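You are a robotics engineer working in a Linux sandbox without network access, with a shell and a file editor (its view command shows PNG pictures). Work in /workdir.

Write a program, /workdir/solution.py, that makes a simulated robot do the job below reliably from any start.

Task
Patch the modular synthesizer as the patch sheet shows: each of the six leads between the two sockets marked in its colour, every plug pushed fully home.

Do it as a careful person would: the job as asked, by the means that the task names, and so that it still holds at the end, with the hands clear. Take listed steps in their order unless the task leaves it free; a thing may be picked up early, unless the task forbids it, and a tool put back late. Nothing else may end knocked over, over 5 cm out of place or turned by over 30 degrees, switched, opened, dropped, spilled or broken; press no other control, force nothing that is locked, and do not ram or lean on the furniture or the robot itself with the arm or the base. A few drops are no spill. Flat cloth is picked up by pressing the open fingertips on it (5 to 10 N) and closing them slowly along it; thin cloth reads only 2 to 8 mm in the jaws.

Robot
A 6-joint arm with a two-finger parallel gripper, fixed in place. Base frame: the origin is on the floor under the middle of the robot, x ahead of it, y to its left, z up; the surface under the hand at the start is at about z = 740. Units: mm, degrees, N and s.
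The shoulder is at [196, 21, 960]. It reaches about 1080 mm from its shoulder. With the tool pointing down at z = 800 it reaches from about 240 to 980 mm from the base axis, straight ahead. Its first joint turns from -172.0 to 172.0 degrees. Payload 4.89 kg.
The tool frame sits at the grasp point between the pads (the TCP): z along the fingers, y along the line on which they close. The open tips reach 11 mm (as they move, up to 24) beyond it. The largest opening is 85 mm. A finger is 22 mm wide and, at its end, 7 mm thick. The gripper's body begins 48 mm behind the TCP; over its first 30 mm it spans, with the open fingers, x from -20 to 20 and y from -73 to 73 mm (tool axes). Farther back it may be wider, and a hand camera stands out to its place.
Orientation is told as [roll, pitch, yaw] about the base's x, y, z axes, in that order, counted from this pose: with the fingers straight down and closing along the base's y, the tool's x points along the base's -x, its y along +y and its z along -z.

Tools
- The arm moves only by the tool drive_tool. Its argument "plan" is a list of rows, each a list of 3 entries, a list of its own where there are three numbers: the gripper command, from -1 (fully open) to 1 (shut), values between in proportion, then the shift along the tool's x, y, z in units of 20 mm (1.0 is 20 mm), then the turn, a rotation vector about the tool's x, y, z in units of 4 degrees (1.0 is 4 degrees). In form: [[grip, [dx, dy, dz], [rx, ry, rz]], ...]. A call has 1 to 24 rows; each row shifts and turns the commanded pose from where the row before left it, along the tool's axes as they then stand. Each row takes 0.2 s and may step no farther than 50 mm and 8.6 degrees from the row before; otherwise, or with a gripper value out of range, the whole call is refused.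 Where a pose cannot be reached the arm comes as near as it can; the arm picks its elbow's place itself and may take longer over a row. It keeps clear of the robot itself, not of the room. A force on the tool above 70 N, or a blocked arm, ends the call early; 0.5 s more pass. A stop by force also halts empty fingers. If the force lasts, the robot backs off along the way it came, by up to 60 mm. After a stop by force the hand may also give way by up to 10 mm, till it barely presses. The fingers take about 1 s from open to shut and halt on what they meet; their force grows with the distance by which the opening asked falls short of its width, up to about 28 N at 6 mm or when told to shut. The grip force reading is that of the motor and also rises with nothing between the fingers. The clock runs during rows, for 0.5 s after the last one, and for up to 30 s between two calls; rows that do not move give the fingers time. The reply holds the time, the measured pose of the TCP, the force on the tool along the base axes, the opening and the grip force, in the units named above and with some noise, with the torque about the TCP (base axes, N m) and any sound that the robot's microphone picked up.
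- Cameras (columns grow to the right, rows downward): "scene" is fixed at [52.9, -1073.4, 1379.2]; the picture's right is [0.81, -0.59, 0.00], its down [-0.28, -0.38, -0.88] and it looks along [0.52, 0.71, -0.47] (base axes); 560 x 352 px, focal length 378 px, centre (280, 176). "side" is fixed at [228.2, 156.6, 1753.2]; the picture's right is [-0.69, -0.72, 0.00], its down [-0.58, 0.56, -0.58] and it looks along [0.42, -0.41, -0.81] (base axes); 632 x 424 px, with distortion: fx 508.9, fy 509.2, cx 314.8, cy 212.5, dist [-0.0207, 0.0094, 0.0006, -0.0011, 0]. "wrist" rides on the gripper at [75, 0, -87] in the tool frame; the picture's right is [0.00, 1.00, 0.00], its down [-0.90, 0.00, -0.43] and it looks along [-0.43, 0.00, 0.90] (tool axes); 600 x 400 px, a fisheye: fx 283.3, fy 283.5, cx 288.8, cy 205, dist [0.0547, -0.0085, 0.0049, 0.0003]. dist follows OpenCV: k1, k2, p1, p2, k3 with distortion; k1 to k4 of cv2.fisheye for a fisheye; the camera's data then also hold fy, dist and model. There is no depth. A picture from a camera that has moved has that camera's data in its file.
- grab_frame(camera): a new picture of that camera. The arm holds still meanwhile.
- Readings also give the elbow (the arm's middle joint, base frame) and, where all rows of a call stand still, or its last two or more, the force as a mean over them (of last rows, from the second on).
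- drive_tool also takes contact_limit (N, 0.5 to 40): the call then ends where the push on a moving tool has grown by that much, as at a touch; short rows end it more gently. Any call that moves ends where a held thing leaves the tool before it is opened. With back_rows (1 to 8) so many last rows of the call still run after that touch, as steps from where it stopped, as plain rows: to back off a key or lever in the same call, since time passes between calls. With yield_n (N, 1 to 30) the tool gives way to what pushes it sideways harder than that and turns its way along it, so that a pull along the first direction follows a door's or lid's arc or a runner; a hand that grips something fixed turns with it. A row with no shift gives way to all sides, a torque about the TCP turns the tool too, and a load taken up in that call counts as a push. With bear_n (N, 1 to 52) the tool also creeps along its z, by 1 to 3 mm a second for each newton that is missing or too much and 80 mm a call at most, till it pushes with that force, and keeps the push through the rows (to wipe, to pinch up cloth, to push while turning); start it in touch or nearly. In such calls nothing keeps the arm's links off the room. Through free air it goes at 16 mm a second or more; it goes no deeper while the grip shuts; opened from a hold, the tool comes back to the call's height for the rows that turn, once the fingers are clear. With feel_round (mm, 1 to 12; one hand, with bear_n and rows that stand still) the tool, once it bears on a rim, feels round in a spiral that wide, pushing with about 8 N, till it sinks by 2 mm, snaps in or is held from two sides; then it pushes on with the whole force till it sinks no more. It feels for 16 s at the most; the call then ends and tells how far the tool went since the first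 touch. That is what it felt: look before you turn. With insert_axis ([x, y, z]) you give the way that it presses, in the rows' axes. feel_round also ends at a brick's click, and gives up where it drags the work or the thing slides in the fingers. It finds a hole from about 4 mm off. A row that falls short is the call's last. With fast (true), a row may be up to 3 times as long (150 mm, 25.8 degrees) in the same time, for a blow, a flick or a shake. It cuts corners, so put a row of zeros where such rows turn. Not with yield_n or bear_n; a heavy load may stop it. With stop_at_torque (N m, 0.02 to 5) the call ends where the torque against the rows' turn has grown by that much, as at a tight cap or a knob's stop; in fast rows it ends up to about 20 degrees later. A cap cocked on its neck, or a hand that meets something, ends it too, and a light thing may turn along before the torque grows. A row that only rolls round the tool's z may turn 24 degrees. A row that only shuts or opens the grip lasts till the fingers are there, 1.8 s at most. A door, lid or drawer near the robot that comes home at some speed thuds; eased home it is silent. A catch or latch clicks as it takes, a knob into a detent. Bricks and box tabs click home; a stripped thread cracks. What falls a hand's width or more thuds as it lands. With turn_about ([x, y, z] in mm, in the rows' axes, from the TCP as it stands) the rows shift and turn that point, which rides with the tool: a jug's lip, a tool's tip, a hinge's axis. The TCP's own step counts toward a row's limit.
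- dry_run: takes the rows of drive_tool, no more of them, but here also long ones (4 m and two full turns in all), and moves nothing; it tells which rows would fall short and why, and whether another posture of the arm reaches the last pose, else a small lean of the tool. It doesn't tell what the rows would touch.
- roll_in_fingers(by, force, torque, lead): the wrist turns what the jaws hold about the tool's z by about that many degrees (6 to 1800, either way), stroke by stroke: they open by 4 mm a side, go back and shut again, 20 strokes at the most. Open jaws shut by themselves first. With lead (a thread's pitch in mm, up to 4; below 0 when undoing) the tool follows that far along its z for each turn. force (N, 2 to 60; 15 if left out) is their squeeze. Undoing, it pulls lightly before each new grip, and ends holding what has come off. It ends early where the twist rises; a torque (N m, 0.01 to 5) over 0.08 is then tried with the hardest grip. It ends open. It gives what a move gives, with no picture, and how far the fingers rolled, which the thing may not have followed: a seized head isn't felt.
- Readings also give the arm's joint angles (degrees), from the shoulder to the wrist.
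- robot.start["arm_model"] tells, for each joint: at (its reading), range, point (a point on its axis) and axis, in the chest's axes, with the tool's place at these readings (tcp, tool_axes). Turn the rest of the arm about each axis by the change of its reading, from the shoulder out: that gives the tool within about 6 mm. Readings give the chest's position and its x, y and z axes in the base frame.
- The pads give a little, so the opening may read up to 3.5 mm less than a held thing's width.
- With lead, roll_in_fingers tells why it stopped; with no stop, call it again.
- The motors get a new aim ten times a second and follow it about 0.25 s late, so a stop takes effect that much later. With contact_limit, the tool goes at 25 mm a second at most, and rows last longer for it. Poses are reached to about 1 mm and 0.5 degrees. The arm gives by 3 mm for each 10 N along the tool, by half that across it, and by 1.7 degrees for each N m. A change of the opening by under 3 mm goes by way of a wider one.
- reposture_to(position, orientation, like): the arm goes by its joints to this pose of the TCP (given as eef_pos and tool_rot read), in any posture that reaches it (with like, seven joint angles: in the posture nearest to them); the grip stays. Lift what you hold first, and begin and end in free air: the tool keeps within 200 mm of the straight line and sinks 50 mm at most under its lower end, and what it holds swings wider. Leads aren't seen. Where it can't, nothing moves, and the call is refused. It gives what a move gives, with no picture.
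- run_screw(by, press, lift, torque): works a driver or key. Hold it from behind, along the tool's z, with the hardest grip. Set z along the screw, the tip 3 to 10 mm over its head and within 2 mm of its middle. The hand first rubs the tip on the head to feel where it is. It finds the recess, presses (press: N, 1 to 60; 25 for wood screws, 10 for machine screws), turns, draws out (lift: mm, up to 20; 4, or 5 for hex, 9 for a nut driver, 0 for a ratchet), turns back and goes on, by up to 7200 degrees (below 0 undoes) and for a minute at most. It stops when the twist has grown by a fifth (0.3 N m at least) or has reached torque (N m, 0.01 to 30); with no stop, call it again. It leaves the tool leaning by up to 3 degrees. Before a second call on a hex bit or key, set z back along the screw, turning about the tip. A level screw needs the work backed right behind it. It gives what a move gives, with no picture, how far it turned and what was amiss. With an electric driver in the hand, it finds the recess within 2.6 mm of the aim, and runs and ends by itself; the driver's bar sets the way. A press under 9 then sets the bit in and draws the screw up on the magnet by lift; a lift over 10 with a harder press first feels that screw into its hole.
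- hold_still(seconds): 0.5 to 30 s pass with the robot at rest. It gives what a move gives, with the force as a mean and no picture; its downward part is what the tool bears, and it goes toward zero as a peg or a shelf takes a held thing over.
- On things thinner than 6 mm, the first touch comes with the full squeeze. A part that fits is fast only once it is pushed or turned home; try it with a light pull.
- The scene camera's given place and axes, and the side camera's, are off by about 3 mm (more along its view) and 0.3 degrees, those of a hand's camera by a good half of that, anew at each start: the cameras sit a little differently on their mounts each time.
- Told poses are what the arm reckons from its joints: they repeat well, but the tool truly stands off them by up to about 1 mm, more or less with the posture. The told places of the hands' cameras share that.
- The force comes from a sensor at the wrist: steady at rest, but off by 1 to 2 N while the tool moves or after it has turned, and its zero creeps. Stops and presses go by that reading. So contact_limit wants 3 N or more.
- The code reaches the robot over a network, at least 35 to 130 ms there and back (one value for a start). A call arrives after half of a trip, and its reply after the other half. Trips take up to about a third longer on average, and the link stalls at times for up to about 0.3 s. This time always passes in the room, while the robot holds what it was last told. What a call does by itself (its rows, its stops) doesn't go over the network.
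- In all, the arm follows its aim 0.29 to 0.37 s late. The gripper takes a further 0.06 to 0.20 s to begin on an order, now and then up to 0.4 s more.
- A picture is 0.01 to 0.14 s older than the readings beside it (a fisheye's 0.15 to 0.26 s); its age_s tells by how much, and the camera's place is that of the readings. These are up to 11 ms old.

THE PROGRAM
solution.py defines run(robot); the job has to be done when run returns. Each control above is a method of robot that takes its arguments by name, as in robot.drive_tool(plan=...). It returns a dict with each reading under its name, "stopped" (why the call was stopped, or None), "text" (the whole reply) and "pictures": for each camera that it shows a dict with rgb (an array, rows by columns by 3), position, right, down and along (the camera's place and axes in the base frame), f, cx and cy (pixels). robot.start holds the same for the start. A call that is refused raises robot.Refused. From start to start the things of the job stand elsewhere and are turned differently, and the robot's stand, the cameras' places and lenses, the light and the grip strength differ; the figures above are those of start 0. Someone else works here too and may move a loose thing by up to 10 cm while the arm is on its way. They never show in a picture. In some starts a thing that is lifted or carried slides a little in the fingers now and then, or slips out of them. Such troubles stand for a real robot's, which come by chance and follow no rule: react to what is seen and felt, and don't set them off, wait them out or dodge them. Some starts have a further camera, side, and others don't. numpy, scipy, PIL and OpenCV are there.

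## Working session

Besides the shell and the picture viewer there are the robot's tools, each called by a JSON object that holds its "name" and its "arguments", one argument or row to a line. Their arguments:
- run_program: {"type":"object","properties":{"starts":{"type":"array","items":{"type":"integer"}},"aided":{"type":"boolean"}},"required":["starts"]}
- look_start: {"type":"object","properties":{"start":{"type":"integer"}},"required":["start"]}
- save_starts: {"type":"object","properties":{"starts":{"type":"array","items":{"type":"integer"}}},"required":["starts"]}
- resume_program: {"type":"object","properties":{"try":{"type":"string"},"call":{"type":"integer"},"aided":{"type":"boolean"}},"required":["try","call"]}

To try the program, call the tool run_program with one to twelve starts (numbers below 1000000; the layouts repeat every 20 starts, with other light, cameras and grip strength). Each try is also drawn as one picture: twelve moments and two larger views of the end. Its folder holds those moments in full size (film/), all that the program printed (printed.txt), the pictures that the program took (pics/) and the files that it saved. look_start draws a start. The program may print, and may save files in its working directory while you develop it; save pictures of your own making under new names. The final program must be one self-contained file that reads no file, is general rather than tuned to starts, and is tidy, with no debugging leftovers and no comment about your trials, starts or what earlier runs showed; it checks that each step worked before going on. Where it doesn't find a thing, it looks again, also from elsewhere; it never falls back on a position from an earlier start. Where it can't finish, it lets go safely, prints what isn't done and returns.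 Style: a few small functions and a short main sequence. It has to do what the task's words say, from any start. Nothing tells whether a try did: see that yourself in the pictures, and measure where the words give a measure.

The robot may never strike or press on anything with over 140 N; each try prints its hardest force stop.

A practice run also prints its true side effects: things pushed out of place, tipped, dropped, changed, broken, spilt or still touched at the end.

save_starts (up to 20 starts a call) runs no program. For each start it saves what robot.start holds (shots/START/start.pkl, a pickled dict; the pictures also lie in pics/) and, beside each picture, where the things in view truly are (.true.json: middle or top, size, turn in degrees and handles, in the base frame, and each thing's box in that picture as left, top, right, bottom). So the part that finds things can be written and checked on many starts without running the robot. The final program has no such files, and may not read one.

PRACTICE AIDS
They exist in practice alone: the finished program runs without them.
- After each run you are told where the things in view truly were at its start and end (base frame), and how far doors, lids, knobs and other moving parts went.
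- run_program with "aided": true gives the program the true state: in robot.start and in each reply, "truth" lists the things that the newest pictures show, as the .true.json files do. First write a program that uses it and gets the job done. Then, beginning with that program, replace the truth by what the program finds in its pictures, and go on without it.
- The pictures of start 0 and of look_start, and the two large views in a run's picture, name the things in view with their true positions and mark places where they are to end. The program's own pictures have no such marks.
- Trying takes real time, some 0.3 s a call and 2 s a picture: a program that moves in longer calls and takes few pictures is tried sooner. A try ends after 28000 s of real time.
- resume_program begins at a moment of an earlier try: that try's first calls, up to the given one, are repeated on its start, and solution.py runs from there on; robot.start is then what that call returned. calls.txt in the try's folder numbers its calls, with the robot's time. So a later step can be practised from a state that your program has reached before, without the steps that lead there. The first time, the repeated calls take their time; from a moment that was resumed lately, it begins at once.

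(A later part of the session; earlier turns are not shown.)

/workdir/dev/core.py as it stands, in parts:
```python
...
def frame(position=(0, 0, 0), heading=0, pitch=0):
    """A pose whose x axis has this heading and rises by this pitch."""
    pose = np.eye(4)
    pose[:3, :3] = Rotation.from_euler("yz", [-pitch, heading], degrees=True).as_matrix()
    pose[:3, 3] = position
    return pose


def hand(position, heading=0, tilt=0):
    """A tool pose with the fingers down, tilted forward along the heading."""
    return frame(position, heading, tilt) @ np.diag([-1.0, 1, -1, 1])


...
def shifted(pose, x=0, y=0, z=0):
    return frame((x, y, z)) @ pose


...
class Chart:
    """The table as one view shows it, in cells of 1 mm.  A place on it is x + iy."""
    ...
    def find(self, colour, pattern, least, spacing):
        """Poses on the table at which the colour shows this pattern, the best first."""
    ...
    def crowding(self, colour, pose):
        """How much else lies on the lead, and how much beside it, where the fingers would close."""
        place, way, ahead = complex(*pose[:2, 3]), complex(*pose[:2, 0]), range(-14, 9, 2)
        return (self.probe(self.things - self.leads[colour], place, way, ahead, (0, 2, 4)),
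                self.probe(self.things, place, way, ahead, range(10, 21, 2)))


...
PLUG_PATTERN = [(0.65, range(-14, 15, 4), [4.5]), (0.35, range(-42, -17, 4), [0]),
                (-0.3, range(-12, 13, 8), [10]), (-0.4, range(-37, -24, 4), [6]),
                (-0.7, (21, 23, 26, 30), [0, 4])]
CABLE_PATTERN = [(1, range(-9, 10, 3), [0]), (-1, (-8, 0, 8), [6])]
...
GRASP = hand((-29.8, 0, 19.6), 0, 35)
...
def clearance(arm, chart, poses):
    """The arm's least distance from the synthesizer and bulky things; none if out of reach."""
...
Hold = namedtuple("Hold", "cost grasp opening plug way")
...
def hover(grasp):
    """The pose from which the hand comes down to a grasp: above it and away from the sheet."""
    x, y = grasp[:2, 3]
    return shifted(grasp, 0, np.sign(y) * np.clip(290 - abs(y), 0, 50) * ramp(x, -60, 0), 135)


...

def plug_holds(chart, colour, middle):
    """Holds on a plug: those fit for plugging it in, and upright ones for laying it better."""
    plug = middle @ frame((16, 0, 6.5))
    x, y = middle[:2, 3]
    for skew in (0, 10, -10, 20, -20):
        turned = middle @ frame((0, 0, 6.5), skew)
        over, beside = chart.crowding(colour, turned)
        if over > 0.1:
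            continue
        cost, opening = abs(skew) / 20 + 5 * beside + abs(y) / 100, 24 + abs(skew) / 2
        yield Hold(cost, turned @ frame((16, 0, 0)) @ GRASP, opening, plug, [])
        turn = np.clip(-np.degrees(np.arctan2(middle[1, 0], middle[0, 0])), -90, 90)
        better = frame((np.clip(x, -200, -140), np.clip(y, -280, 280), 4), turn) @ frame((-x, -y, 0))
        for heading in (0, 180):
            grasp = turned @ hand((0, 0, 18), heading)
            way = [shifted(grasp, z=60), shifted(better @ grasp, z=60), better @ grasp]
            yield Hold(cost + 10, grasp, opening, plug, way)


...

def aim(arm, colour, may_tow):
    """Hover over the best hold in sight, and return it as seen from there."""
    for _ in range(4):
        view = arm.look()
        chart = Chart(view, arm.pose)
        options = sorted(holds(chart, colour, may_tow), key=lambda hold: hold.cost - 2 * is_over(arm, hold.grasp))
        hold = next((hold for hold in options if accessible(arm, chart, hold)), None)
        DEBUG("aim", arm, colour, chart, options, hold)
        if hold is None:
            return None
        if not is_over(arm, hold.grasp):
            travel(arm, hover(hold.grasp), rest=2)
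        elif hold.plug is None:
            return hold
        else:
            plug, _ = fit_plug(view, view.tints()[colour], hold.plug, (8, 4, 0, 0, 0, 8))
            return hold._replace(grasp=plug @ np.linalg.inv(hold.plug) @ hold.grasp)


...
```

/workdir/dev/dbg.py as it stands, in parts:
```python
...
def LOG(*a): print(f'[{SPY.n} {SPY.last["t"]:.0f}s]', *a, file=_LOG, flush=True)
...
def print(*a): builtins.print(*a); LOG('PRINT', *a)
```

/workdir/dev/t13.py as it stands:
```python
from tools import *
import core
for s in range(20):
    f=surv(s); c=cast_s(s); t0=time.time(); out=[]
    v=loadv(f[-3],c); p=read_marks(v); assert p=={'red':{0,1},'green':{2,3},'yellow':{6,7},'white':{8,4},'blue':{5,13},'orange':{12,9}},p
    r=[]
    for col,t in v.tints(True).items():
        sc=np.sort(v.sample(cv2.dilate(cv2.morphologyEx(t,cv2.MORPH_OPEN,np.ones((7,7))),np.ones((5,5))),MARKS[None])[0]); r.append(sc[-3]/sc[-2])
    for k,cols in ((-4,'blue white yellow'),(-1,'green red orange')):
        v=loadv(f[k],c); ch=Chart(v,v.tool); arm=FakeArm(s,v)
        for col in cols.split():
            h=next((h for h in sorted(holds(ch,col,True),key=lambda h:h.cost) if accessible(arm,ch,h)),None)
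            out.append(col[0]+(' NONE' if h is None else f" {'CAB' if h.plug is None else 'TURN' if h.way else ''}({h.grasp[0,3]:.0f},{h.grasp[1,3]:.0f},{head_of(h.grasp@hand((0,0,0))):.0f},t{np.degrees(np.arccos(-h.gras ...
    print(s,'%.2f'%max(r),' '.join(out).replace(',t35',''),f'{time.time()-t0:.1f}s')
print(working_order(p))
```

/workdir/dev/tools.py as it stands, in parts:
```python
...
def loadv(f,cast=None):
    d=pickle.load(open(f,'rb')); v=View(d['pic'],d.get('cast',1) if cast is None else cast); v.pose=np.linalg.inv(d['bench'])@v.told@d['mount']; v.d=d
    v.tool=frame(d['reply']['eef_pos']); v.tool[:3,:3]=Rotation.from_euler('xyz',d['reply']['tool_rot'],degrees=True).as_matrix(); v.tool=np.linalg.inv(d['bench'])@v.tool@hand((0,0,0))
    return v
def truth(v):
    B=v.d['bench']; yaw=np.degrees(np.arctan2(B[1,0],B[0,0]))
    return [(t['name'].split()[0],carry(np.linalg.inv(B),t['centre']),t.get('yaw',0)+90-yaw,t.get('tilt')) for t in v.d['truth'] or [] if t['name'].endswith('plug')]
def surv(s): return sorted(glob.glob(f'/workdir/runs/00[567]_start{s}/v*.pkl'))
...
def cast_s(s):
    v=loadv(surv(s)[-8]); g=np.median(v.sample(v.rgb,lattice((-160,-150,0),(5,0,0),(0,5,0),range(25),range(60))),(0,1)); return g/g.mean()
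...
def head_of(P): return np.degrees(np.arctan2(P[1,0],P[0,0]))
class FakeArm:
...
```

```bash
cd /workdir && cat > dev/t14.py <<'EOF'
from tools import *
for s,k,col in ((8,-4,'blue'),(17,-1,'red'),(10,-1,'red')):
    v=loadv(surv(s)[k],cast_s(s)); ch=Chart(v,v.tool); arm=FakeArm(s,v)
    print(s,[(t[1].round().tolist(),round(t[2])) for t in truth(v) if t[0]==col])
    R=[]
    for P in ch.find(col,PLUG_PATTERN,.6,20)[:2]+ch.find(col,CABLE_PATTERN,.5,15):
        best=[]
        for hd,sk,tilt in product((0,180),range(-45,46,15),(0,15,30,45)):
            g=P@frame(heading=hd+sk)@hand((-11+tilt/4,0,0),0,tilt)@frame((-11,0,-24))
            best.append((round(float(clearance(arm,ch,[g,*np.linspace(shifted(g,z=20),hover(g),4)])),0),round(float(clearance(arm,ch,[g])),0),hd,sk,tilt))
        R.append((P[:2,3].round().tolist(),round(head_of(P)),max(best),max(b for b in best if abs(b[3])<=30)))
    for r in sorted(R): print('  ',r)
EOF
python3 dev/t14.py
```

```text
8 [([185.0, 259.0, 6.0], 32), ([207.0, 225.0, 6.0], 32)]
   ([10.0, 164.0], -112, (-2.0, -2.0, 0, 30, 45), (-2.0, -2.0, 0, 30, 45))
   ([24.0, 178.0], -152, (-6.0, -6.0, 180, -45, 45), (-8.0, -8.0, 180, -15, 45))
   ([38.0, 184.0], -152, (-5.0, 11.0, 0, 45, 30), (-8.0, -8.0, 180, -15, 45))
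   ([52.0, 192.0], -152, (-8.0, -8.0, 180, -30, 45), (-8.0, -8.0, 180, -30, 45))
   ([66.0, 198.0], 28, (-6.0, -6.0, 0, -45, 45), (-8.0, -8.0, 0, -30, 45))
   ([80.0, 160.0], -160, (-17.0, -8.0, 180, -45, 45), (-22.0, -22.0, 180, -30, 45))
   ([82.0, 206.0], -152, (-3.0, 2.0, 180, -45, 45), (-8.0, -8.0, 180, -30, 45))
   ([94.0, 166.0], -152, (-21.0, -8.0, 180, -45, 45), (-33.0, -26.0, 180, -30, 45))
   ([108.0, 172.0], 28, (-20.0, -8.0, 0, -45, 45), (-32.0, -20.0, 0, -30, 45))
   ([108.0, 218.0], -152, (6.0, 14.0, 180, -45, 45), (-7.0, 1.0, 180, -30, 45))
   ([126.0, 226.0], -152, (14.0, 22.0, 180, -45, 45), (-0.0, 9.0, 180, -30, 45))
   ([130.0, 182.0], 28, (-16.0, -8.0, 0, -45, 45), (-34.0, -10.0, 0, -30, 45))
   ([142.0, 234.0], -152, (22.0, 22.0, 180, -45, 45), (5.0, 16.0, 180, -30, 45))
   ([146.0, 190.0], 28, (-9.0, -8.0, 0, -45, 45), (-28.0, -8.0, 0, -30, 45))
   ([156.0, 240.0], -160, (14.0, 15.0, 180, -30, 45), (14.0, 15.0, 180, -30, 45))
   ([160.0, 198.0], -152, (-8.0, -6.0, 180, -45, 45), (-33.0, -8.0, 180, -30, 45))
   ([174.0, 206.0], -152, (-6.0, -6.0, 180, -45, 45), (-29.0, -13.0, 180, -30, 45))
   ([182.0, 258.0], 32, (-7.0, -7.0, 0, -30, 45), (-7.0, -7.0, 0, -30, 45))
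   ([192.0, 260.0], 36, (-17.0, -17.0, 0, -30, 45), (-17.0, -17.0, 0, -30, 45))
   ([196.0, 220.0], 32, (-26.0, -26.0, 0, -45, 45), (-35.0, -31.0, 0, -30, 45))
   ([202.0, 230.0], -144, (-26.0, -26.0, 180, -45, 30), (-37.0, -37.0, 180, -30, 30))
17 [([173.0, -209.0, 6.0], -37), ([149.0, -241.0, 6.0], -37)]
   ([-8.0, -118.0], -80, (-8.0, -8.0, 180, -15, 45), (-8.0, -8.0, 180, -15, 45))
   ([36.0, -162.0], -36, (-8.0, -8.0, 0, 45, 45), (-11.0, -11.0, 0, 30, 45))
   ([54.0, -174.0], -36, (-8.0, -8.0, 0, 45, 45), (-21.0, -21.0, 0, 30, 45))
   ([74.0, -188.0], -36, (-8.0, -8.0, 0, 45, 45), (-14.0, -13.0, 0, 30, 45))
   ([90.0, -198.0], -28, (-8.0, -6.0, 0, 45, 45), (-11.0, -8.0, 0, 30, 45))
   ([106.0, -160.0], -20, (-20.0, -8.0, 0, 45, 45), (-31.0, -22.0, 0, 30, 45))
   ([108.0, -210.0], -36, (-8.0, -1.0, 0, 45, 45), (-16.0, -8.0, 0, 30, 45))
   ([120.0, -168.0], -36, (-37.0, -15.0, 0, 45, 45), (-42.0, -37.0, 0, 30, 30))
   ([122.0, -220.0], -36, (1.0, 9.0, 0, 45, 45), (-15.0, -4.0, 0, 30, 45))
   ([132.0, -178.0], -36, (-27.0, -8.0, 0, 45, 45), (-42.0, -30.0, 0, 30, 45))
   ([146.0, -238.0], -36, (18.0, 27.0, 0, 45, 45), (-9.0, 6.0, 0, 30, 45))
   ([146.0, -186.0], 152, (-13.0, -8.0, 180, 45, 45), (-30.0, -8.0, 180, 30, 45))
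   ([170.0, -206.0], -36, (-17.0, -5.0, 0, 45, 45), (-42.0, -12.0, 0, 30, 45))
10 [([204.0, -189.0, 6.0], -14), ([194.0, -228.0, 6.0], -14)]
   ([4.0, -204.0], -76, (35.0, 35.0, 180, -30, 45), (35.0, 35.0, 180, -30, 45))
   ([4.0, -184.0], 68, (18.0, 18.0, 0, 15, 45), (18.0, 18.0, 0, 15, 45))
   ([14.0, -170.0], -144, (2.0, 2.0, 180, 45, 45), (-1.0, -1.0, 180, 30, 45))
   ([18.0, -220.0], -28, (28.0, 28.0, 0, 45, 45), (17.0, 17.0, 0, 30, 45))
   ([28.0, -164.0], -164, (-8.0, -8.0, 180, 45, 45), (-8.0, -8.0, 180, 30, 45))
   ([32.0, -226.0], -24, (33.0, 33.0, 0, 45, 45), (18.0, 18.0, 0, 30, 45))
   ([46.0, -232.0], -8, (50.0, 50.0, 0, 45, 45), (37.0, 37.0, 0, 30, 45))
   ([56.0, -162.0], -180, (-8.0, -8.0, 180, 45, 45), (-8.0, -8.0, 180, 30, 45))
   ([62.0, -232.0], -180, (42.0, 55.0, 180, 45, 45), (41.0, 43.0, 180, 30, 45))
   ([78.0, -232.0], -172, (45.0, 51.0, 180, 30, 45), (45.0, 51.0, 180, 30, 45))
   ([86.0, -164.0], -8, (-8.0, -8.0, 0, 45, 45), (-19.0, -8.0, 0, 30, 45))
   ([94.0, -230.0], -172, (51.0, 51.0, 180, 45, 45), (42.0, 49.0, 180, 30, 45))
   ([108.0, -168.0], -16, (-11.0, -8.0, 0, 45, 45), (-27.0, -9.0, 0, 30, 45))
   ([114.0, -224.0], -160, (48.0, 50.0, 180, 30, 45), (48.0, 50.0, 180, 30, 45))
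   ([130.0, -220.0], -164, (41.0, 44.0, 180, 30, 45), (41.0, 44.0, 180, 30, 45))
   ([130.0, -172.0], -8, (-8.0, -8.0, 0, 45, 45), (-17.0, -8.0, 0, 30, 45))
   ([146.0, -218.0], -8, (29.0, 36.0, 0, 45, 45), (12.0, 20.0, 0, 30, 45))
   ([152.0, -176.0], -16, (-8.0, -8.0, 0, 45, 45), (-27.0, -8.0, 0, 30, 45))
   ([162.0, -220.0], -16, (22.0, 30.0, 0, 45, 45), (5.0, 13.0, 0, 30, 45))
   ([168.0, -180.0], -16, (-8.0, -8.0, 0, 45, 45), (-26.0, -10.0, 0, 30, 45))
   ([184.0, -226.0], -12, (30.0, 32.0, 0, 45, 45), (15.0, 20.0, 0, 30, 45))
   ([186.0, -184.0], -12, (-8.0, -2.0, 0, 45, 45), (-18.0, -12.0, 0, 30, 45))
   ([192.0, -232.0], -20, (24.0, 28.0, 0, 45, 45), (3.0, 7.0, 0, 30, 45))
   ([194.0, -192.0], -20, (-8.0, -3.0, 0, 45, 45), (-29.0, -26.0, 0, 30, 45))
```

{"name": "run_program", "arguments": {
  "starts": [6,12,5],
  "aided": true
}}

```text
start 6: the program crashed; ended at 19 s after 14 calls; force stops 0; side effects: none; picture: runs/010_start6/film.png
truly, at the start (base frame, mm): red patch lead middle [730.0, -305.0, 744.0]; red plug middle [853.0, -264.0, 746.0], turned -80.0 degrees; red plug middle [854.0, -310.0, 747.0], turned -79.0 degrees; blue patch lead middle [671.0, 60.0, 743.0]; blue plug middle [793.0, 94.0, 746.0], turned -83.0 degrees; blue plug middle [798.0, 54.0, 746.0], turned -83.0 degrees; yellow patch lead middle [898.0, 406.0, 745.0]; yellow plug middle [1017.0, 412.0, 748.0], turned 99.0 degrees; yellow plug middle [1019.0, 369.0, 746.0], turned 71.0 degrees; green patch lead middle [839.0, -310.0, 743.0]; green plug middle [944.0, -241.0, 746.0], turned -65.0 degrees; green plug middle [961.0, -278.0, 746.0], turned -67.0 degrees; white patch lead middle [909.0, 334.0, 743.0]; white plug middle [1033.0, 291.0, 746.0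], turned -118.0 degrees; white plug middle [1003.0, 262.0, 746.0], turned -111.0 degrees; orange patch lead middle [772.0, -376.0, 743.0]
truly, at the end (base frame, mm): red patch lead middle [730.0, -305.0, 744.0]; red plug middle [853.0, -264.0, 746.0], turned -80.0 degrees; red plug middle [854.0, -310.0, 747.0], turned -79.0 degrees; blue patch lead middle [671.0, 60.0, 743.0]; blue plug middle [793.0, 94.0, 746.0], turned -83.0 degrees; blue plug middle [798.0, 54.0, 746.0], turned -83.0 degrees; yellow patch lead middle [898.0, 406.0, 745.0]; yellow plug middle [1017.0, 412.0, 748.0], turned 99.0 degrees; yellow plug middle [1019.0, 369.0, 746.0], turned 71.0 degrees; green patch lead middle [839.0, -310.0, 743.0]; green plug middle [944.0, -241.0, 746.0], turned -65.0 degrees; green plug middle [961.0, -278.0, 746.0], turned -67.0 degrees; white patch lead middle [909.0, 334.0, 743.0]; white plug middle [1033.0, 291.0, 746.0], turned -118.0 degrees; white plug middle [1003.0, 262.0, 746.0], turned -111.0 degrees; orange patch lead middle [772.0, -376.0, 743.0]
Traceback (most recent call last):
  File "solution.py", line 747, in run
    try: _run(SPY)
         ~~~~^^^^^
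  File "solution.py", line 693, in run
    side = patch_lead(arm, colour, patch[colour], done, side)
  File "solution.py", line 679, in patch_lead
    side = plug_one(arm, colour, sockets, done, side, tangled)
  File "solution.py", line 650, in plug_one
    hold = search(arm, colour, side, may_tow=is_first)
  File "solution.py", line 553, in search
    hold = aim(arm, colour, may_tow)
  File "solution.py", line 536, in aim
    DEBUG("aim", arm, colour, chart, options, hold)
    ~~~~~^^^^^^^^^^^^^^^^^^^^^^^^^^^^^^^^^^^^^^^^^^
  File "solution.py", line 731, in DEBUG
    LOG('aim', colour, f'from ({arm.goal[0,3]:.0f},{arm.goal[1,3]:.0f},{arm.goal[2,3]:.0f})', ' '.join(f'{_p(P)}{s:.2f}/' + '%.1f,%.1f' % chart.crowding(colour, P) for P, s in zip(F, chart.scores)), '->', best and _p(best[1] @ hand((0,0,0))) + (' CABLE' if best.plug is None else ' TURN' if best.way else ''))
    ~~~^^^^^^^^^^^^^^^^^^^^^^^^^^^^^^^^^^^^^^^^^^^^^^^^^^^^^^^^^^^^^^^^^^^^^^^^^^^^^^^^^^^^^^^^^^^^^^^^^^^^^^^^^^^^^^^^^^^^^^^^^^^^^^^^^^^^^^^^^^^^^^^^^^^^^^^^^^^^^^^^^^^^^^^^^^^^^^^^^^^^^^^^^^^^^^^^^^^^^^^^^^^^^^^^^^^^^^^^^^^^^^^^^^^^^^^^^^^^^^^^^^^^^^^^^^^^^^^^^^^^^^^^^^^^^^^^^^^^^^^^^^^^^^^^^^^^^^^^^^^^^^
  File "solution.py", line 705, in LOG
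    def LOG(*a): print(f'[{SPY.n} {SPY.last["t"]:.0f}s]', *a, file=_LOG, flush=True)
                 ~~~~~^^^^^^^^^^^^^^^^^^^^^^^^^^^^^^^^^^^^^^^^^^^^^^^^^^^^^^^^^^^^^^
TypeError: print() got an unexpected keyword argument 'file'

start 12: the program crashed; ended at 18 s after 14 calls; force stops 0; side effects: none; picture: runs/010_start12/film.png
truly, at the start (base frame, mm): red patch lead middle [664.0, -384.0, 743.0]; red plug middle [788.0, -361.0, 746.0], turned -89.0 degrees; red plug middle [789.0, -401.0, 746.0], turned -89.0 degrees; blue patch lead middle [664.0, 93.0, 743.0]; blue plug middle [789.0, 115.0, 746.0], turned -89.0 degrees; blue plug middle [790.0, 74.0, 746.0], turned -89.0 degrees; yellow patch lead middle [622.0, 249.0, 743.0]; yellow plug middle [738.0, 300.0, 746.0], turned -75.0 degrees; yellow plug middle [748.0, 262.0, 746.0], turned -75.0 degrees; green patch lead middle [552.0, -265.0, 743.0]; green plug middle [666.0, -212.0, 746.0], turned -74.0 degrees; green plug middle [677.0, -250.0, 746.0], turned -74.0 degrees; white patch lead middle [821.0, 171.0, 743.0]; white plug middle [939.0, 126.0, 746.0], turned -120.0 degrees; white plug middle [919.0, 91.0, 746.0], turned -120.0 degrees; orange patch lead middle [708.0, -487.0, 743.0]
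truly, at the end (base frame, mm): red patch lead middle [664.0, -384.0, 743.0]; red plug middle [788.0, -361.0, 746.0], turned -89.0 degrees; red plug middle [789.0, -401.0, 746.0], turned -89.0 degrees; blue patch lead middle [664.0, 93.0, 743.0]; blue plug middle [789.0, 115.0, 746.0], turned -89.0 degrees; blue plug middle [790.0, 74.0, 746.0], turned -89.0 degrees; yellow patch lead middle [622.0, 249.0, 743.0]; yellow plug middle [738.0, 300.0, 746.0], turned -75.0 degrees; yellow plug middle [748.0, 262.0, 746.0], turned -75.0 degrees; green patch lead middle [552.0, -265.0, 743.0]; green plug middle [666.0, -212.0, 746.0], turned -74.0 degrees; green plug middle [677.0, -250.0, 746.0], turned -74.0 degrees; white patch lead middle [821.0, 171.0, 743.0]; white plug middle [939.0, 126.0, 746.0], turned -120.0 degrees; white plug middle [919.0, 91.0, 746.0], turned -120.0 degrees; orange patch lead middle [708.0, -487.0, 743.0]
Traceback (most recent call last):
  File "solution.py", line 747, in run
    try: _run(SPY)
         ~~~~^^^^^
  File "solution.py", line 693, in run
    side = patch_lead(arm, colour, patch[colour], done, side)
  File "solution.py", line 679, in patch_lead
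    side = plug_one(arm, colour, sockets, done, side, tangled)
  File "solution.py", line 650, in plug_one
    hold = search(arm, colour, side, may_tow=is_first)
  File "solution.py", line 553, in search
    hold = aim(arm, colour, may_tow)
  File "solution.py", line 536, in aim
    DEBUG("aim", arm, colour, chart, options, hold)
    ~~~~~^^^^^^^^^^^^^^^^^^^^^^^^^^^^^^^^^^^^^^^^^^
  File "solution.py", line 731, in DEBUG
    LOG('aim', colour, f'from ({arm.goal[0,3]:.0f},{arm.goal[1,3]:.0f},{arm.goal[2,3]:.0f})', ' '.join(f'{_p(P)}{s:.2f}/' + '%.1f,%.1f' % chart.crowding(colour, P) for P, s in zip(F, chart.scores)), '->', best and _p(best[1] @ hand((0,0,0))) + (' CABLE' if best.plug is None else ' TURN' if best.way else ''))
    ~~~^^^^^^^^^^^^^^^^^^^^^^^^^^^^^^^^^^^^^^^^^^^^^^^^^^^^^^^^^^^^^^^^^^^^^^^^^^^^^^^^^^^^^^^^^^^^^^^^^^^^^^^^^^^^^^^^^^^^^^^^^^^^^^^^^^^^^^^^^^^^^^^^^^^^^^^^^^^^^^^^^^^^^^^^^^^^^^^^^^^^^^^^^^^^^^^^^^^^^^^^^^^^^^^^^^^^^^^^^^^^^^^^^^^^^^^^^^^^^^^^^^^^^^^^^^^^^^^^^^^^^^^^^^^^^^^^^^^^^^^^^^^^^^^^^^^^^^^^^^^^^^
  File "solution.py", line 705, in LOG
    def LOG(*a): print(f'[{SPY.n} {SPY.last["t"]:.0f}s]', *a, file=_LOG, flush=True)
                 ~~~~~^^^^^^^^^^^^^^^^^^^^^^^^^^^^^^^^^^^^^^^^^^^^^^^^^^^^^^^^^^^^^^
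TypeError: print() got an unexpected keyword argument 'file'

start 5: the program crashed; ended at 19 s after 14 calls; force stops 0; side effects: none; picture: runs/010_start5/film.png
truly, at the start (base frame, mm): red patch lead middle [691.0, -590.0, 743.0]; red plug middle [809.0, -545.0, 746.0], turned -78.0 degrees; red plug middle [818.0, -584.0, 746.0], turned -78.0 degrees; blue patch lead middle [570.0, -137.0, 745.0]; blue plug middle [693.0, -113.0, 746.0], turned 104.0 degrees; blue plug middle [691.0, -149.0, 748.0], turned 80.0 degrees; yellow patch lead middle [703.0, -18.0, 749.0]; yellow plug middle [823.0, -54.0, 746.0], turned -115.0 degrees; yellow plug middle [807.0, -91.0, 746.0], turned -115.0 degrees; green patch lead middle [588.0, -532.0, 743.0]; green plug middle [713.0, -513.0, 746.0], turned -90.0 degrees; green plug middle [713.0, -552.0, 746.0], turned -90.0 degrees; white patch lead middle [609.0, -49.0, 743.0]; white plug middle [722.0, 9.0, 746.0], turned -73.0 degrees; white plug middle [732.0, -30.0, 746.0], turned -72.0 degrees; orange patch lead middle [648.0, -702.0, 743.0]
truly, at the end (base frame, mm): red patch lead middle [691.0, -590.0, 743.0]; red plug middle [809.0, -545.0, 746.0], turned -78.0 degrees; red plug middle [818.0, -584.0, 746.0], turned -78.0 degrees; blue patch lead middle [570.0, -137.0, 745.0]; blue plug middle [693.0, -113.0, 746.0], turned 104.0 degrees; blue plug middle [691.0, -149.0, 748.0], turned 80.0 degrees; yellow patch lead middle [703.0, -18.0, 749.0]; yellow plug middle [823.0, -54.0, 746.0], turned -115.0 degrees; yellow plug middle [807.0, -91.0, 746.0], turned -115.0 degrees; green patch lead middle [588.0, -532.0, 743.0]; green plug middle [713.0, -513.0, 746.0], turned -90.0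 degrees; green plug middle [713.0, -552.0, 746.0], turned -90.0 degrees; white patch lead middle [609.0, -49.0, 743.0]; white plug middle [722.0, 9.0, 746.0], turned -73.0 degrees; white plug middle [732.0, -30.0, 746.0], turned -72.0 degrees; orange patch lead middle [648.0, -702.0, 743.0]
Traceback (most recent call last):
  File "solution.py", line 747, in run
    try: _run(SPY)
         ~~~~^^^^^
  File "solution.py", line 693, in run
    side = patch_lead(arm, colour, patch[colour], done, side)
  File "solution.py", line 679, in patch_lead
    side = plug_one(arm, colour, sockets, done, side, tangled)
  File "solution.py", line 650, in plug_one
    hold = search(arm, colour, side, may_tow=is_first)
  File "solution.py", line 553, in search
    hold = aim(arm, colour, may_tow)
  File "solution.py", line 536, in aim
    DEBUG("aim", arm, colour, chart, options, hold)
    ~~~~~^^^^^^^^^^^^^^^^^^^^^^^^^^^^^^^^^^^^^^^^^^
  File "solution.py", line 731, in DEBUG
    LOG('aim', colour, f'from ({arm.goal[0,3]:.0f},{arm.goal[1,3]:.0f},{arm.goal[2,3]:.0f})', ' '.join(f'{_p(P)}{s:.2f}/' + '%.1f,%.1f' % chart.crowding(colour, P) for P, s in zip(F, chart.scores)), '->', best and _p(best[1] @ hand((0,0,0))) + (' CABLE' if best.plug is None else ' TURN' if best.way else ''))
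    ~~~^^^^^^^^^^^^^^^^^^^^^^^^^^^^^^^^^^^^^^^^^^^^^^^^^^^^^^^^^^^^^^^^^^^^^^^^^^^^^^^^^^^^^^^^^^^^^^^^^^^^^^^^^^^^^^^^^^^^^^^^^^^^^^^^^^^^^^^^^^^^^^^^^^^^^^^^^^^^^^^^^^^^^^^^^^^^^^^^^^^^^^^^^^^^^^^^^^^^^^^^^^^^^^^^^^^^^^^^^^^^^^^^^^^^^^^^^^^^^^^^^^^^^^^^^^^^^^^^^^^^^^^^^^^^^^^^^^^^^^^^^^^^^^^^^^^^^^^^^^^^^^
  File "solution.py", line 705, in LOG
    def LOG(*a): print(f'[{SPY.n} {SPY.last["t"]:.0f}s]', *a, file=_LOG, flush=True)
                 ~~~~~^^^^^^^^^^^^^^^^^^^^^^^^^^^^^^^^^^^^^^^^^^^^^^^^^^^^^^^^^^^^^^
TypeError: print() got an unexpected keyword argument 'file'
```

```bash
cd /workdir && cat > dev/ed.py <<'EOF'
class Ed:
    def __init__(s,f='/workdir/dev/core.py'): s.f=f; s.s=open(f).read()
    def rep(s,a,b):
        assert s.s.count(a)==1,(s.s.count(a),a); s.s=s.s.replace(a,b); return s
    def between(s,a,b,new):
        i=s.s.index(a); j=s.s.index(b,i) if b else len(s.s); s.s=s.s[:i]+new+s.s[j:]; return s
    def save(s): open(s.f,'w').write(s.s)
EOF
cd dev && python3 - <<'EOF'
from ed import *
e=Ed()
e.between('def plug_holds','def aim(','''def plugging_holds(chart, colour, middle):
    """Holds on a plug with which it can be plugged in."""
    for skew in (0, 10, -10, 20, -20):
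        turned = middle @ frame((0, 0, 6.5), skew)
        over, beside = chart.crowding(colour, turned)
        if over < 0.1:
            yield Hold(abs(skew) / 20 + 5 * beside + abs(middle[1, 3]) / 100, turned @ frame((16, 0, 0)) @ GRASP,
                       24 + abs(skew) / 2, middle @ frame((16, 0, 6.5)), [])


def towing_holds(chart, colour, spot, on_plug, loose):
    """Holds on a plug or cable, with the way on which to draw it to a better place."""
    x, y = spot[:2, 3]
    back = max(-220, (-180 if on_plug else -300) - x)
    out = np.sign(y) * np.clip(abs(y), 260 * loose, 300) - y
    turn = np.clip(-np.degrees(np.arctan2(spot[1, 0], spot[0, 0])), -90, 90) * (on_plug and x < 0)
    for heading, skew in product((0, 180), (0, 22, -22, 45, -45)):
        turned = spot @ frame(heading=heading + skew)
        cost = 30 + abs(skew) / 15 + 20 * sum(chart.crowding(colour, turned)) + x / 30 - turned[0, 0] / 2
        for tilt in (0, 15, 30, 45):
            tool = hand((-11 + tilt / 4, 0, 0), 0, tilt) @ frame((-11, 0, -24))
            grasp, end = turned @ tool, shifted(turned @ frame(heading=turn) @ tool, back, out)
            way = [shifted(grasp, 0, out / 2, 25), shifted(grasp, back / 3, out, 40),
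                   shifted(end, z=40), shifted(end, z=6)]
            yield Hold(cost + tilt / 40 - abs(turn) / 20, grasp, 22 + abs(skew) * (0.6 if on_plug else 0.3),
                       spot @ frame((16, 0, 6.5)) if on_plug else None, way)


def holds(chart, colour, loose):
    """All holds on a lead; its cable is only taken while both plugs are loose."""
    plugs = chart.find(colour, PLUG_PATTERN, 0.74, 20)[:2]
    for middle in plugs:
        yield from plugging_holds(chart, colour, middle)
        yield from towing_holds(chart, colour, middle, True, loose)
    for spot in chart.find(colour, CABLE_PATTERN, 0.5, 12) if loose else []:
        if all(np.linalg.norm((spot - middle)[:3, 3]) > 45 for middle in plugs):
            yield from towing_holds(chart, colour, spot, False, loose)


''')
e.s=e.s.replace('may_tow','loose'); e.save()
Ed('dbg.py').rep("def LOG(*a): print(","def LOG(*a): builtins.print(").save()
EOF
cd .. && python3 dev/t13.py 2>/dev/null | grep -o '^[0-9]* \|. CAB([^)]*)\|. TURN([^)]*)\|. NONE' | tr '\n' ' '; cat dev/core.py dev/dbg.py > solution.py
```

```text
0  y CAB(94,306,16,tnan) o CAB(-214,-380,-68,t30) 1  b CAB(-62,226,52,t0) w CAB(76,266,12,t0) r CAB(-8,-290,-68,t0) 2  w CAB(-20,272,20,t0) 3  w CAB(-14,374,60,t0) 4  b CAB(-12,260,-60,t0) r CAB(-26,-162,42,t30) 5  b CAB(-150,174,-76,t0) w CAB(-98,240,-52,t0) 6  7  8  b CAB(99,221,-17,t45) r CAB(80,-251,6,t30) o CAB(-167,-382,-112,t45) 9  10  r CAB(2,-190,68,t30) 11  g CAB(-44,-156,74,t30) 12  w CAB(-20,312,68,t0) 13  b CAB(-102,180,-76,t0) w CAB(-2,256,60,t0) 14  y CAB(-49,189,-28,t15) 15  16  y CAB(-8,306,52,t0) 17  y CAB(-18,350,8,t0) r TURN(137,-239,9,t45) 18  19  
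```

{"name": "run_program", "arguments": {
  "starts": [6,12,17],
  "aided": true
}}

```text
start 6: the program ran to its end; ended at 965 s after 431 calls; force stops 0; side effects: none; picture: runs/011_start6/film.png
truly, at the start (base frame, mm): red patch lead middle [730.0, -305.0, 744.0]; red plug middle [853.0, -264.0, 746.0], turned -80.0 degrees; red plug middle [854.0, -310.0, 747.0], turned -79.0 degrees; blue patch lead middle [671.0, 60.0, 743.0]; blue plug middle [793.0, 94.0, 746.0], turned -83.0 degrees; blue plug middle [798.0, 54.0, 746.0], turned -83.0 degrees; yellow patch lead middle [898.0, 406.0, 745.0]; yellow plug middle [1017.0, 412.0, 748.0], turned 99.0 degrees; yellow plug middle [1019.0, 369.0, 746.0], turned 71.0 degrees; green patch lead middle [839.0, -310.0, 743.0]; green plug middle [944.0, -241.0, 746.0], turned -65.0 degrees; green plug middle [961.0, -278.0, 746.0], turned -67.0 degrees; white patch lead middle [909.0, 334.0, 743.0]; white plug middle [1033.0, 291.0, 746.0], turned -118.0 degrees; white plug middle [1003.0, 262.0, 746.0], turned -111.0 degrees; orange patch lead middle [772.0, -376.0, 743.0]
truly, at the end (base frame, mm): red patch lead middle [759.0, -164.0, 754.0]; red plug middle [834.0, -261.0, 746.0], turned 39.0 degrees; red plug middle [820.0, -273.0, 746.0], turned 26.0 degrees; blue patch lead middle [770.0, 20.0, 780.0]; blue plug middle [867.0, -68.0, 788.0], turned -90.0 degrees; blue plug middle [867.0, 99.0, 825.0], turned -90.0 degrees; yellow patch lead middle [765.0, -7.0, 790.0]; yellow plug middle [867.0, -12.0, 825.0], turned 90.0 degrees; yellow plug middle [867.0, 43.0, 825.0], turned 90.0 degrees; green patch lead middle [770.0, -64.0, 821.0]; green plug middle [867.0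, -68.0, 862.0], turned -90.0 degrees; green plug middle [867.0, -13.0, 862.0], turned -90.0 degrees; white patch lead middle [758.0, -93.0, 809.0]; white plug middle [867.0, -69.0, 825.0], turned -90.0 degrees; white plug middle [867.0, -124.0, 862.0], turned 86.0 degrees; orange patch lead middle [761.0, -76.0, 778.0]
red lead: the fingers missed the lead; trying again
red lead: the lead was not found; trying again
red lead: the fingers missed the lead; trying again
red lead: the fingers missed the lead; trying again
red lead: the fingers missed the lead; trying again
red lead: the fingers missed the lead; trying again
red lead: the fingers missed the lead; trying again
red lead: the fingers missed the lead; trying again
red lead: the fingers missed the lead; trying again
red lead: the lead was not found; trying again
red lead: the fingers missed the lead; trying again
red lead: the fingers missed the lead; trying again
TROUBLE the red lead could not be plugged in

start 12: the program ran to its end; ended at 523 s after 279 calls; force stops 0; side effects: none; picture: runs/011_start12/film.png
truly, at the start (base frame, mm): red patch lead middle [664.0, -384.0, 743.0]; red plug middle [788.0, -361.0, 746.0], turned -89.0 degrees; red plug middle [789.0, -401.0, 746.0], turned -89.0 degrees; blue patch lead middle [664.0, 93.0, 743.0]; blue plug middle [789.0, 115.0, 746.0], turned -89.0 degrees; blue plug middle [790.0, 74.0, 746.0], turned -89.0 degrees; yellow patch lead middle [622.0, 249.0, 743.0]; yellow plug middle [738.0, 300.0, 746.0], turned -75.0 degrees; yellow plug middle [748.0, 262.0, 746.0], turned -75.0 degrees; green patch lead middle [552.0, -265.0, 743.0]; green plug middle [666.0, -212.0, 746.0], turned -74.0 degrees; green plug middle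 [677.0, -250.0, 746.0], turned -74.0 degrees; white patch lead middle [821.0, 171.0, 743.0]; white plug middle [939.0, 126.0, 746.0], turned -120.0 degrees; white plug middle [919.0, 91.0, 746.0], turned -120.0 degrees; orange patch lead middle [708.0, -487.0, 743.0]
truly, at the end (base frame, mm): red patch lead middle [639.0, -7.0, 830.0]; red plug middle [750.0, -46.0, 862.0], turned -94.0 degrees; red plug middle [754.0, 10.0, 862.0], turned -94.0 degrees; blue patch lead middle [661.0, -64.0, 779.0]; blue plug middle [754.0, 10.0, 825.0], turned -93.0 degrees; blue plug middle [744.0, -158.0, 788.0], turned -94.0 degrees; yellow patch lead middle [635.0, -67.0, 796.0]; yellow plug middle [747.0, -102.0, 825.0], turned -94.0 degrees; yellow plug middle [750.0, -46.0, 825.0], turned -93.0 degrees; green patch lead middle [649.0, -106.0, 816.0]; green plug middle [744.0, -158.0, 862.0], turned 86.0 degrees; green plug middle [747.0, -102.0, 862.0], turned -93.0 degrees; white patch lead middle [639.0, -187.0, 798.0]; white plug middle [739.0, -213.0, 862.0], turned -94.0 degrees; white plug middle [744.0, -158.0, 825.0], turned -93.0 degrees; orange patch lead middle [640.0, -160.0, 776.0]
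white lead: the plug did not snap home; trying again
green lead: the arm was stopped (stopped in row 6: the held thing left the tool; the commanded pose is now the measured one); trying again

start 17: the program ran to its end; ended at 836 s after 357 calls; force stops 0; side effects: none; picture: runs/011_start17/film.png
truly, at the start (base frame, mm): red patch lead middle [817.0, -265.0, 743.0]; red plug middle [929.0, -325.0, 746.0], turned -127.0 degrees; red plug middle [905.0, -357.0, 746.0], turned -127.0 degrees; blue patch lead middle [672.0, 71.0, 743.0]; blue plug middle [793.0, 109.0, 746.0], turned -82.0 degrees; blue plug middle [799.0, 69.0, 746.0], turned -82.0 degrees; yellow patch lead middle [790.0, 186.0, 743.0]; yellow plug middle [911.0, 149.0, 746.0], turned -116.0 degrees; yellow plug middle [893.0, 113.0, 746.0], turned -116.0 degrees; green patch lead middle [668.0, -372.0, 744.0]; green plug middle [787.0, -337.0, 746.0], turned -83.0 degrees; green plug middle [794.0, -362.0, 746.0], turned -79.0 degrees; white patch lead middle [655.0, 211.0, 743.0]; white plug middle [779.0, 192.0, 747.0], turned -108.0 degrees; white plug middle [767.0, 154.0, 746.0], turned -108.0 degrees; orange patch lead middle [666.0, -434.0, 743.0]
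truly, at the end (base frame, mm): red patch lead middle [817.0, -265.0, 743.0]; red plug middle [929.0, -325.0, 746.0], turned -127.0 degrees; red plug middle [905.0, -357.0, 746.0], turned -127.0 degrees; blue patch lead middle [662.0, -84.0, 779.0]; blue plug middle [747.0, -4.0, 825.0], turned -90.0 degrees; blue plug middle [748.0, -172.0, 788.0], turned -90.0 degrees; yellow patch lead middle [586.0, 183.0, 746.0]; yellow plug middle [710.0, 171.0, 747.0], turned 85.0 degrees; yellow plug middle [706.0, 157.0, 747.0], turned 81.0 degrees; green patch lead middle [599.0, -395.0, 743.0]; green plug middle [716.0, -354.0, 747.0], turned -78.0 degrees; green plug middle [724.0, -376.0, 747.0], turned -75.0 degrees; white patch lead middle [525.0, 125.0, 743.0]; white plug middle [605.0, 228.0, 747.0], turned -55.0 degrees; white plug middle [660.0, 141.0, 746.0], turned -76.0 degrees; orange patch lead middle [642.0, -180.0, 779.0]
yellow lead: the lead was not found; trying again
yellow lead: the lead was not found; trying again
yellow lead: the lead was not found; trying again
yellow lead: the lead was not found; trying again
yellow lead: the lead was not found; trying again
yellow lead: the lead was not found; trying again
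yellow lead: the lead was not found; trying again
yellow lead: the lead was not found; trying again
yellow lead: the lead was not found; trying again
yellow lead: the lead was not found; trying again
yellow lead: the lead was not found; trying again
TROUBLE the yellow lead could not be plugged in
```

```bash
cd /workdir; cp dev/core.py dev/core_v1.py; for s in 12 6; do grep -v ',161) \|,160) \|took 12\|,162) ' runs/011_start$s/log.txt | sed 's/contrast/c/; s/; the commanded pose is now the measured one//' | cut -c1-170 | head -72; echo; done
```

```text
[14 18s] aim blue from (-120,270,319) (16,218,4°)0.97/0.0,0.0 (18,178,4°)0.97/0.0,0.0 -> (2,217,4°)
[23 36s] held blue tip [-0.0, -0.1, 0.4] pitch 0.2 c 0.39 open 12.8 [-0.2, 0.5, -1.5]
[26 44s]   push [0.8, -0.1, 0.3] [-16.0, -1.0, 2.0] : snap
[31 50s] aim blue from (-120,270,320) (-82,210,76°)0.99/0.0,0.0 -> (-85,197,76°)
[39 66s] held blue tip [-0.0, 0.4, 0.2] pitch 0.1 c 0.42 open 12.8 [0.1, -0.1, -1.0]
[42 73s]   push [0.6, 0.2, 0.4] [-13.0, -3.0, 0.0] : snap
[47 80s] aim orange from (-121,269,322)  -> None
[49 84s] aim orange from (-120,-270,320) (98,-362,0°)0.88/0.0,0.0 (100,-402,0°)0.84/0.0,0.0 -> (84,-362,0°)
[58 104s] held orange tip [-0.0, 0.5, -0.2] pitch 0.0 c 0.52 open 12.8 
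[61 112s]   push [1.1, 0.3, -0.3] [-11.0, 1.0, -1.0] : snap
[66 118s] aim orange from (-120,-269,321) (-166,-272,-80°)0.99/0.0,0.1 (-54,-76,0°)0.68/0.0,0.0 -> (-168,-258,-80°)
[74 133s] held orange tip [-0.0, 0.1, -0.4] pitch -1.1 c 0.53 open 12.8 
[77 141s]   push [0.8, -0.2, -0.3] [-13.0, 1.0, 5.0] : snap
[82 148s] aim yellow from (-120,-269,320)  -> None
[84 152s] aim yellow from (-119,270,322) (-34,362,20°)0.94/0.0,0.0 (-48,400,20°)0.93/0.0,0.0 -> (-47,357,20°)
[93 170s] held yellow tip [-0.0, 0.5, -1.0] pitch -0.2 c 0.54 open 12.8 [-1.6, 0.0, -0.5]
[96 178s]   push [2.2, 0.2, 0.1] [-11.0, 2.0, 0.0] : snap
[101 185s] aim yellow from (-120,270,320) (-184,254,88°)0.96/0.0,0.0 -> (-184,240,88°)
[109 201s] held yellow tip [-0.0, 0.2, -0.5] pitch -0.6 c 0.54 open 12.8 [-0.6, 0.5, -1.0]
[112 209s]   push [1.4, -0.4, 0.2] [-12.0, 0.0, -0.0] : snap
[117 216s] aim white from (-121,270,320) (168,242,-24°)0.89/0.0,0.0 (148,206,-28°)0.81/0.0,0.0 -> (-14,320,36°) CABLE
[119 220s] aim white from (-13,321,159) (148,206,-28°)0.90/0.0,0.0 -> (-10,322,20°) CABLE
[122 227s] took 3.8 23.9 0.4
[128 237s] aim white from (-121,270,320) (-74,222,-4°)0.96/0.0,0.0 (-38,316,4°)0.94/0.0,0.0 -> (-88,223,-4°)
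[137 255s] held white tip [-0.0, -0.4, -0.7] pitch 0.1 c 0.37 open 12.8 [-0.3, -0.2, -1.0]
[140 262s]   push [0.8, 0.3, 0.2] [-13.0, -1.0, 0.0] : snap
[145 269s] aim white from (-120,271,319) (-190,162,88°)0.74/0.0,0.0 -> None
[147 274s] aim white from (-120,-270,319)  -> None
[149 277s] aim white from (-159,-0,321) (-188,164,88°)0.83/0.0,0.0 -> (-188,150,88°)
[157 294s] held white tip [-0.1, 0.7, -0.7] pitch 2.7 c 0.37 open 12.8 [-7.1, -0.1, 2.1]
[160 301s]   push [2.1, 0.1, -2.2] [-11.0, 2.0, -1.0] 
[161 302s]   push [4.4, 0.3, -2.1] [-10.0, 1.0, -3.0] 
[162 303s]   push [4.9, 0.2, -2.1] [-17.0, 2.0, -2.0] 
[163 304s]   push [5.0, 0.2, -2.1] [-21.0, 2.0, -2.0] 
[172 317s] PRINT white lead: the plug did not snap home; trying again
[178 329s] aim white from (-118,270,319) (-212,22,88°)0.77/0.0,0.0 -> (-212,8,88°)
[186 345s] held white tip [-0.0, 0.9, -2.4] pitch 0.5 c 0.38 open 13.1 [-4.5, 0.2, 1.2]
[189 352s]   push [1.0, 0.1, -1.2] [-10.0, -1.0, -1.0] 
[190 353s]   push [3.8, -0.3, -1.1] [-10.0, 0.0, -1.0] : snap
[195 360s] aim green from (-120,270,319)  -> None
[197 365s] aim green from (-119,-271,319) (-74,-154,20°)0.99/0.0,0.0 (-88,-116,20°)0.98/0.0,0.0 -> (-101,-121,20°)
[203 378s]     [] stopped in row 6: the held thing left the tool [0.1, -0.2, 0.9] [-101.0, -124.0, 32.0]
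[203 378s] PRINT green lead: the arm was stopped (stopped in row 6: the held thing left the tool); trying again
[205 382s] aim green from (-121,270,319)  -> None
[207 386s] aim green from (-120,-270,320) (-74,-174,0°)1.00/0.0,0.0 (-82,-140,24°)0.99/0.0,0.0 (-158,-172,-160°)0.70/0.0,0.0 -> (-95,-146,24°)
[218 412s] held green tip [-0.0, -0.0, 0.6] pitch -0.2 c 0.42 open 13.1 [1.4, -0.4, -1.5]
[221 419s]   push [-0.1, 0.5, 0.3] [-16.0, -1.0, 1.0] : snap
[226 426s] aim green from (-120,-269,320) (-154,-248,-84°)0.98/0.0,0.0 -> (-155,-234,-84°)
[234 442s] held green tip [-0.0, -0.2, 1.2] pitch 1.2 c 0.42 open 12.8 [-0.3, 0.1, -0.3]
[237 448s]   push [1.2, -0.2, 0.1] [-13.0, -0.0, -0.0] : snap
[242 455s] aim red from (-120,-270,319) (48,-298,4°)0.95/0.0,0.0 (44,-258,4°)0.94/0.0,0.0 -> (30,-259,4°)
[251 474s] held red tip [-0.0, 0.0, 0.2] pitch -0.2 c 0.43 open 12.8 [0.1, -0.3, -0.6]
[254 481s]   push [0.4, -0.2, 0.5] [-15.0, -2.0, 1.0] : snap
[259 488s] aim red from (-120,-271,320) (-192,-142,-96°)0.98/0.0,0.0 -> (-191,-128,-96°)
[267 505s] held red tip [-0.0, 0.2, -0.1] pitch -0.0 c 0.43 open 12.8 [-0.2, -0.6, -0.2]
[270 512s]   push [1.2, 0.3, 0.2] [-11.0, 1.0, -1.0] : snap
[279 523s] END [-7.9, -7.4, -7.4, -7.0, -7.4, -7.9, -7.0, -7.4, -8.5, -7.0] cpu 47

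[14 19s] aim blue from (-120,270,320) (-90,106,8°)0.96/0.0,0.0 (-84,66,4°)0.95/0.0,0.0 -> (-98,65,4°)
[23 37s] held blue tip [-0.0, -1.0, 0.2] pitch -0.1 c 0.40 open 12.7 [0.1, 1.0, -1.2]
[26 44s]   push [1.0, 0.3, -0.0] [-12.0, 1.0, 1.0] : snap
[31 51s] aim blue from (-120,270,321) (-74,244,44°)0.99/0.0,0.0 -> (-84,234,44°)
[39 66s] held blue tip [-0.0, -1.0, 0.7] pitch -0.6 c 0.39 open 12.7 [0.5, 1.4, -2.0]
[42 73s]   push [-0.0, 0.0, 0.2] [-14.0, -0.0, 2.0] : snap
[47 81s] aim orange from (-122,270,320)  -> None
[49 86s] aim orange from (-119,-270,319) (14,-354,-4°)0.92/0.0,0.1 (18,-380,-4°)0.90/0.0,0.2 -> (0,-353,-4°)
[58 105s] held orange tip [-0.0, -0.9, -2.3] pitch 0.1 c 0.47 open 12.7 
[61 113s]   push [1.3, -0.1, 0.1] [-10.0, 3.0, 0.0] : snap
[66 120s] aim orange from (-120,-269,321) (-184,-332,-84°)0.98/0.0,0.1 -> (-185,-318,-84°)
[74 136s] held orange tip [-0.2, -1.3, -3.1] pitch -5.2 c 0.43 open 12.7 
[77 144s]   push [1.2, -0.1, -0.2] [-9.0, -0.0, 0.0] 
[78 145s]   push [2.9, 0.1, -0.3] [-9.0, 0.0, 0.0] : snap
[83 152s] aim yellow from (-121,-269,321)  -> None
[85 157s] aim yellow from (-119,270,319) (142,384,-20°)0.74/0.0,0.0 (142,426,12°)0.72/0.0,0.0 -> (128,384,0°)
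[94 178s] held yellow tip [-0.0, -1.4, 0.3] pitch -0.3 c 0.44 open 12.7 [0.1, 1.0, -1.1]
[97 185s]   push [0.3, 0.1, 0.2] [-12.0, 0.0, 1.0] : snap
[102 192s] aim yellow from (-121,270,320) (-172,194,108°)0.97/0.0,0.0 -> (-168,181,108°)
[110 210s] held yellow tip [-0.0, -0.6, 0.4] pitch -0.1 c 0.44 open 12.7 [0.2, 0.6, -1.8]
[113 217s]   push [0.8, 0.2, 0.2] [-12.0, 1.0, 1.0] : snap
[118 224s] aim white from (-122,269,321) (126,314,-12°)0.82/0.0,0.0 (124,278,-12°)0.80/0.0,0.0 -> (113,317,-12°)
[127 245s] held white tip [-0.0, -1.3, 0.4] pitch -0.1 c 0.38 open 12.7 [-0.1, 1.0, -1.1]
[130 252s]   push [1.1, 0.2, -0.0] [-14.0, -1.0, 1.0] : snap
[135 260s] aim white from (-120,270,320)  -> None
[137 264s] aim white from (-117,-270,321)  -> None
[139 268s] aim white from (-162,-0,320)  -> None
[141 272s] aim white from (-20,330,279)  -> None
[143 277s] aim white from (-19,-330,283)  -> None
[148 290s]     ['heard: pop'] None [0.3, 0.7, -0.6] [-29.0, -55.0, 105.0]
[154 309s] held white tip [-0.0, -1.1, -0.2] pitch 0.6 c 0.39 open 12.7 [0.4, 1.1, -1.4]
[157 316s]   push [1.0, -0.0, -0.5] [-16.0, -1.0, 1.0] : snap
[162 323s] aim white from (-120,269,319) (-152,122,84°)0.75/0.0,0.0 -> (-153,108,84°)
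[170 340s] held white tip [-0.0, -0.9, 0.3] pitch -0.1 c 0.39 open 12.7 [0.4, 1.1, -0.7]
[173 347s]   push [0.8, 0.0, 0.4] [-13.0, 3.0, 1.0] : snap
[178 354s] aim green from (-119,271,319)  -> None
[180 359s] aim green from (-119,-271,321) (66,-230,24°)0.94/0.0,0.0 (82,-268,20°)0.92/0.0,0.0 -> (53,-236,24°)
[189 379s] held green tip [-0.0, -1.3, 0.5] pitch -0.1 c 0.42 open 12.7 [-0.5, 0.6, -0.6]
[192 386s]   push [1.6, 0.0, 0.0] [-12.0, 1.0, -1.0] : snap
[197 392s] aim green from (-120,-269,321) (-130,-300,-76°)0.89/0.0,0.0 -> (-133,-287,-76°)
[205 409s] held green tip [-0.0, -0.9, -0.0] pitch 0.4 c 0.42 open 12.7 [-1.3, 0.2, -0.8]
[208 416s]   push [1.6, 0.1, 0.2] [-15.0, 1.0, -2.0] : snap
[213 423s] aim red from (-120,-270,320) (-98,-182,124°)0.81/0.0,0.0 -> (-90,-193,124°)
[222 444s]     [] stopped in row 6: the force on the tool changed by as much as was asked; the commanded pose now lies on the row's line, as far along as the tool got [-1
[223 446s] took 0.0 37.7 0.2
[225 448s] PRINT red lead: the fingers missed the lead; trying again
[227 452s] aim red from (-119,-270,320) (-98,-180,124°)0.77/0.0,0.0 (-60,-252,-64°)0.69/0.0,0.5 -> (-90,-191,124°)
[239 486s] aim red from (-119,270,321)  -> None
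[241 490s] aim red from (-159,-0,321) (-102,-176,124°)0.88/0.0,0.0 -> (-94,-187,124°)
[253 522s] aim red from (-20,-330,280) (-100,-178,124°)0.82/0.0,0.0 (-62,-250,-64°)0.70/0.0,0.5 -> (-92,-189,124°)
[266 558s] aim red from (-20,330,278)  -> None
[266 558s] PRINT red lead: the lead was not found; trying again
[268 563s] aim red from (-119,-271,319) (-98,-178,124°)0.85/0.0,0.0 (-60,-252,-64°)0.68/0.0,0.5 -> (-90,-189,124°)
[280 598s] aim red from (-118,270,321)  -> None
[282 601s] aim red from (-161,0,320) (-102,-176,124°)0.88/0.0,0.0 -> (-94,-187,124°)
[293 629s] took 3.6 25.5 0.7
[295 632s] PRINT red lead: the fingers missed the lead; trying again
[297 637s] aim red from (-119,-270,320) (-100,-176,124°)0.82/0.0,0.0 -> (-92,-187,124°)
[302 650s] took 3.6 25.4 0.2
[304 652s] PRINT red lead: the fingers missed the lead; trying again
[306 658s] aim red from (-120,-270,320) (-100,-176,120°)0.82/0.0,0.0 -> (-93,-188,120°)
[311 670s] took 3.6 25.7 0.8
[313 673s] PRINT red lead: the fingers missed the lead; trying again
[315 678s] aim red from (-119,-271,320) (-100,-176,120°)0.82/0.0,0.0 -> (-93,-188,120°)
[327 709s] aim red from (-122,271,319)  -> None
[329 713s] aim red from (-160,-0,320) (-104,-172,124°)0.82/0.0,0.0 -> (-96,-183,124°)
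[340 740s] took 3.6 25.5 0.4
[342 743s] PRINT red lead: the fingers missed the lead; trying again
[344 748s] aim red from (-121,-270,320) (-102,-172,120°)0.87/0.0,0.0 (-94,-192,-76°)0.69/0.0,0.0 -> (-95,-184,120°)
[352 768s] took 3.6 26.0 0.6
[354 771s] PRINT red lead: the fingers missed the lead; trying again
[356 774s] aim red from (-120,-271,320) (-98,-178,124°)0.77/0.0,0.0 -> (-90,-189,124°)
```

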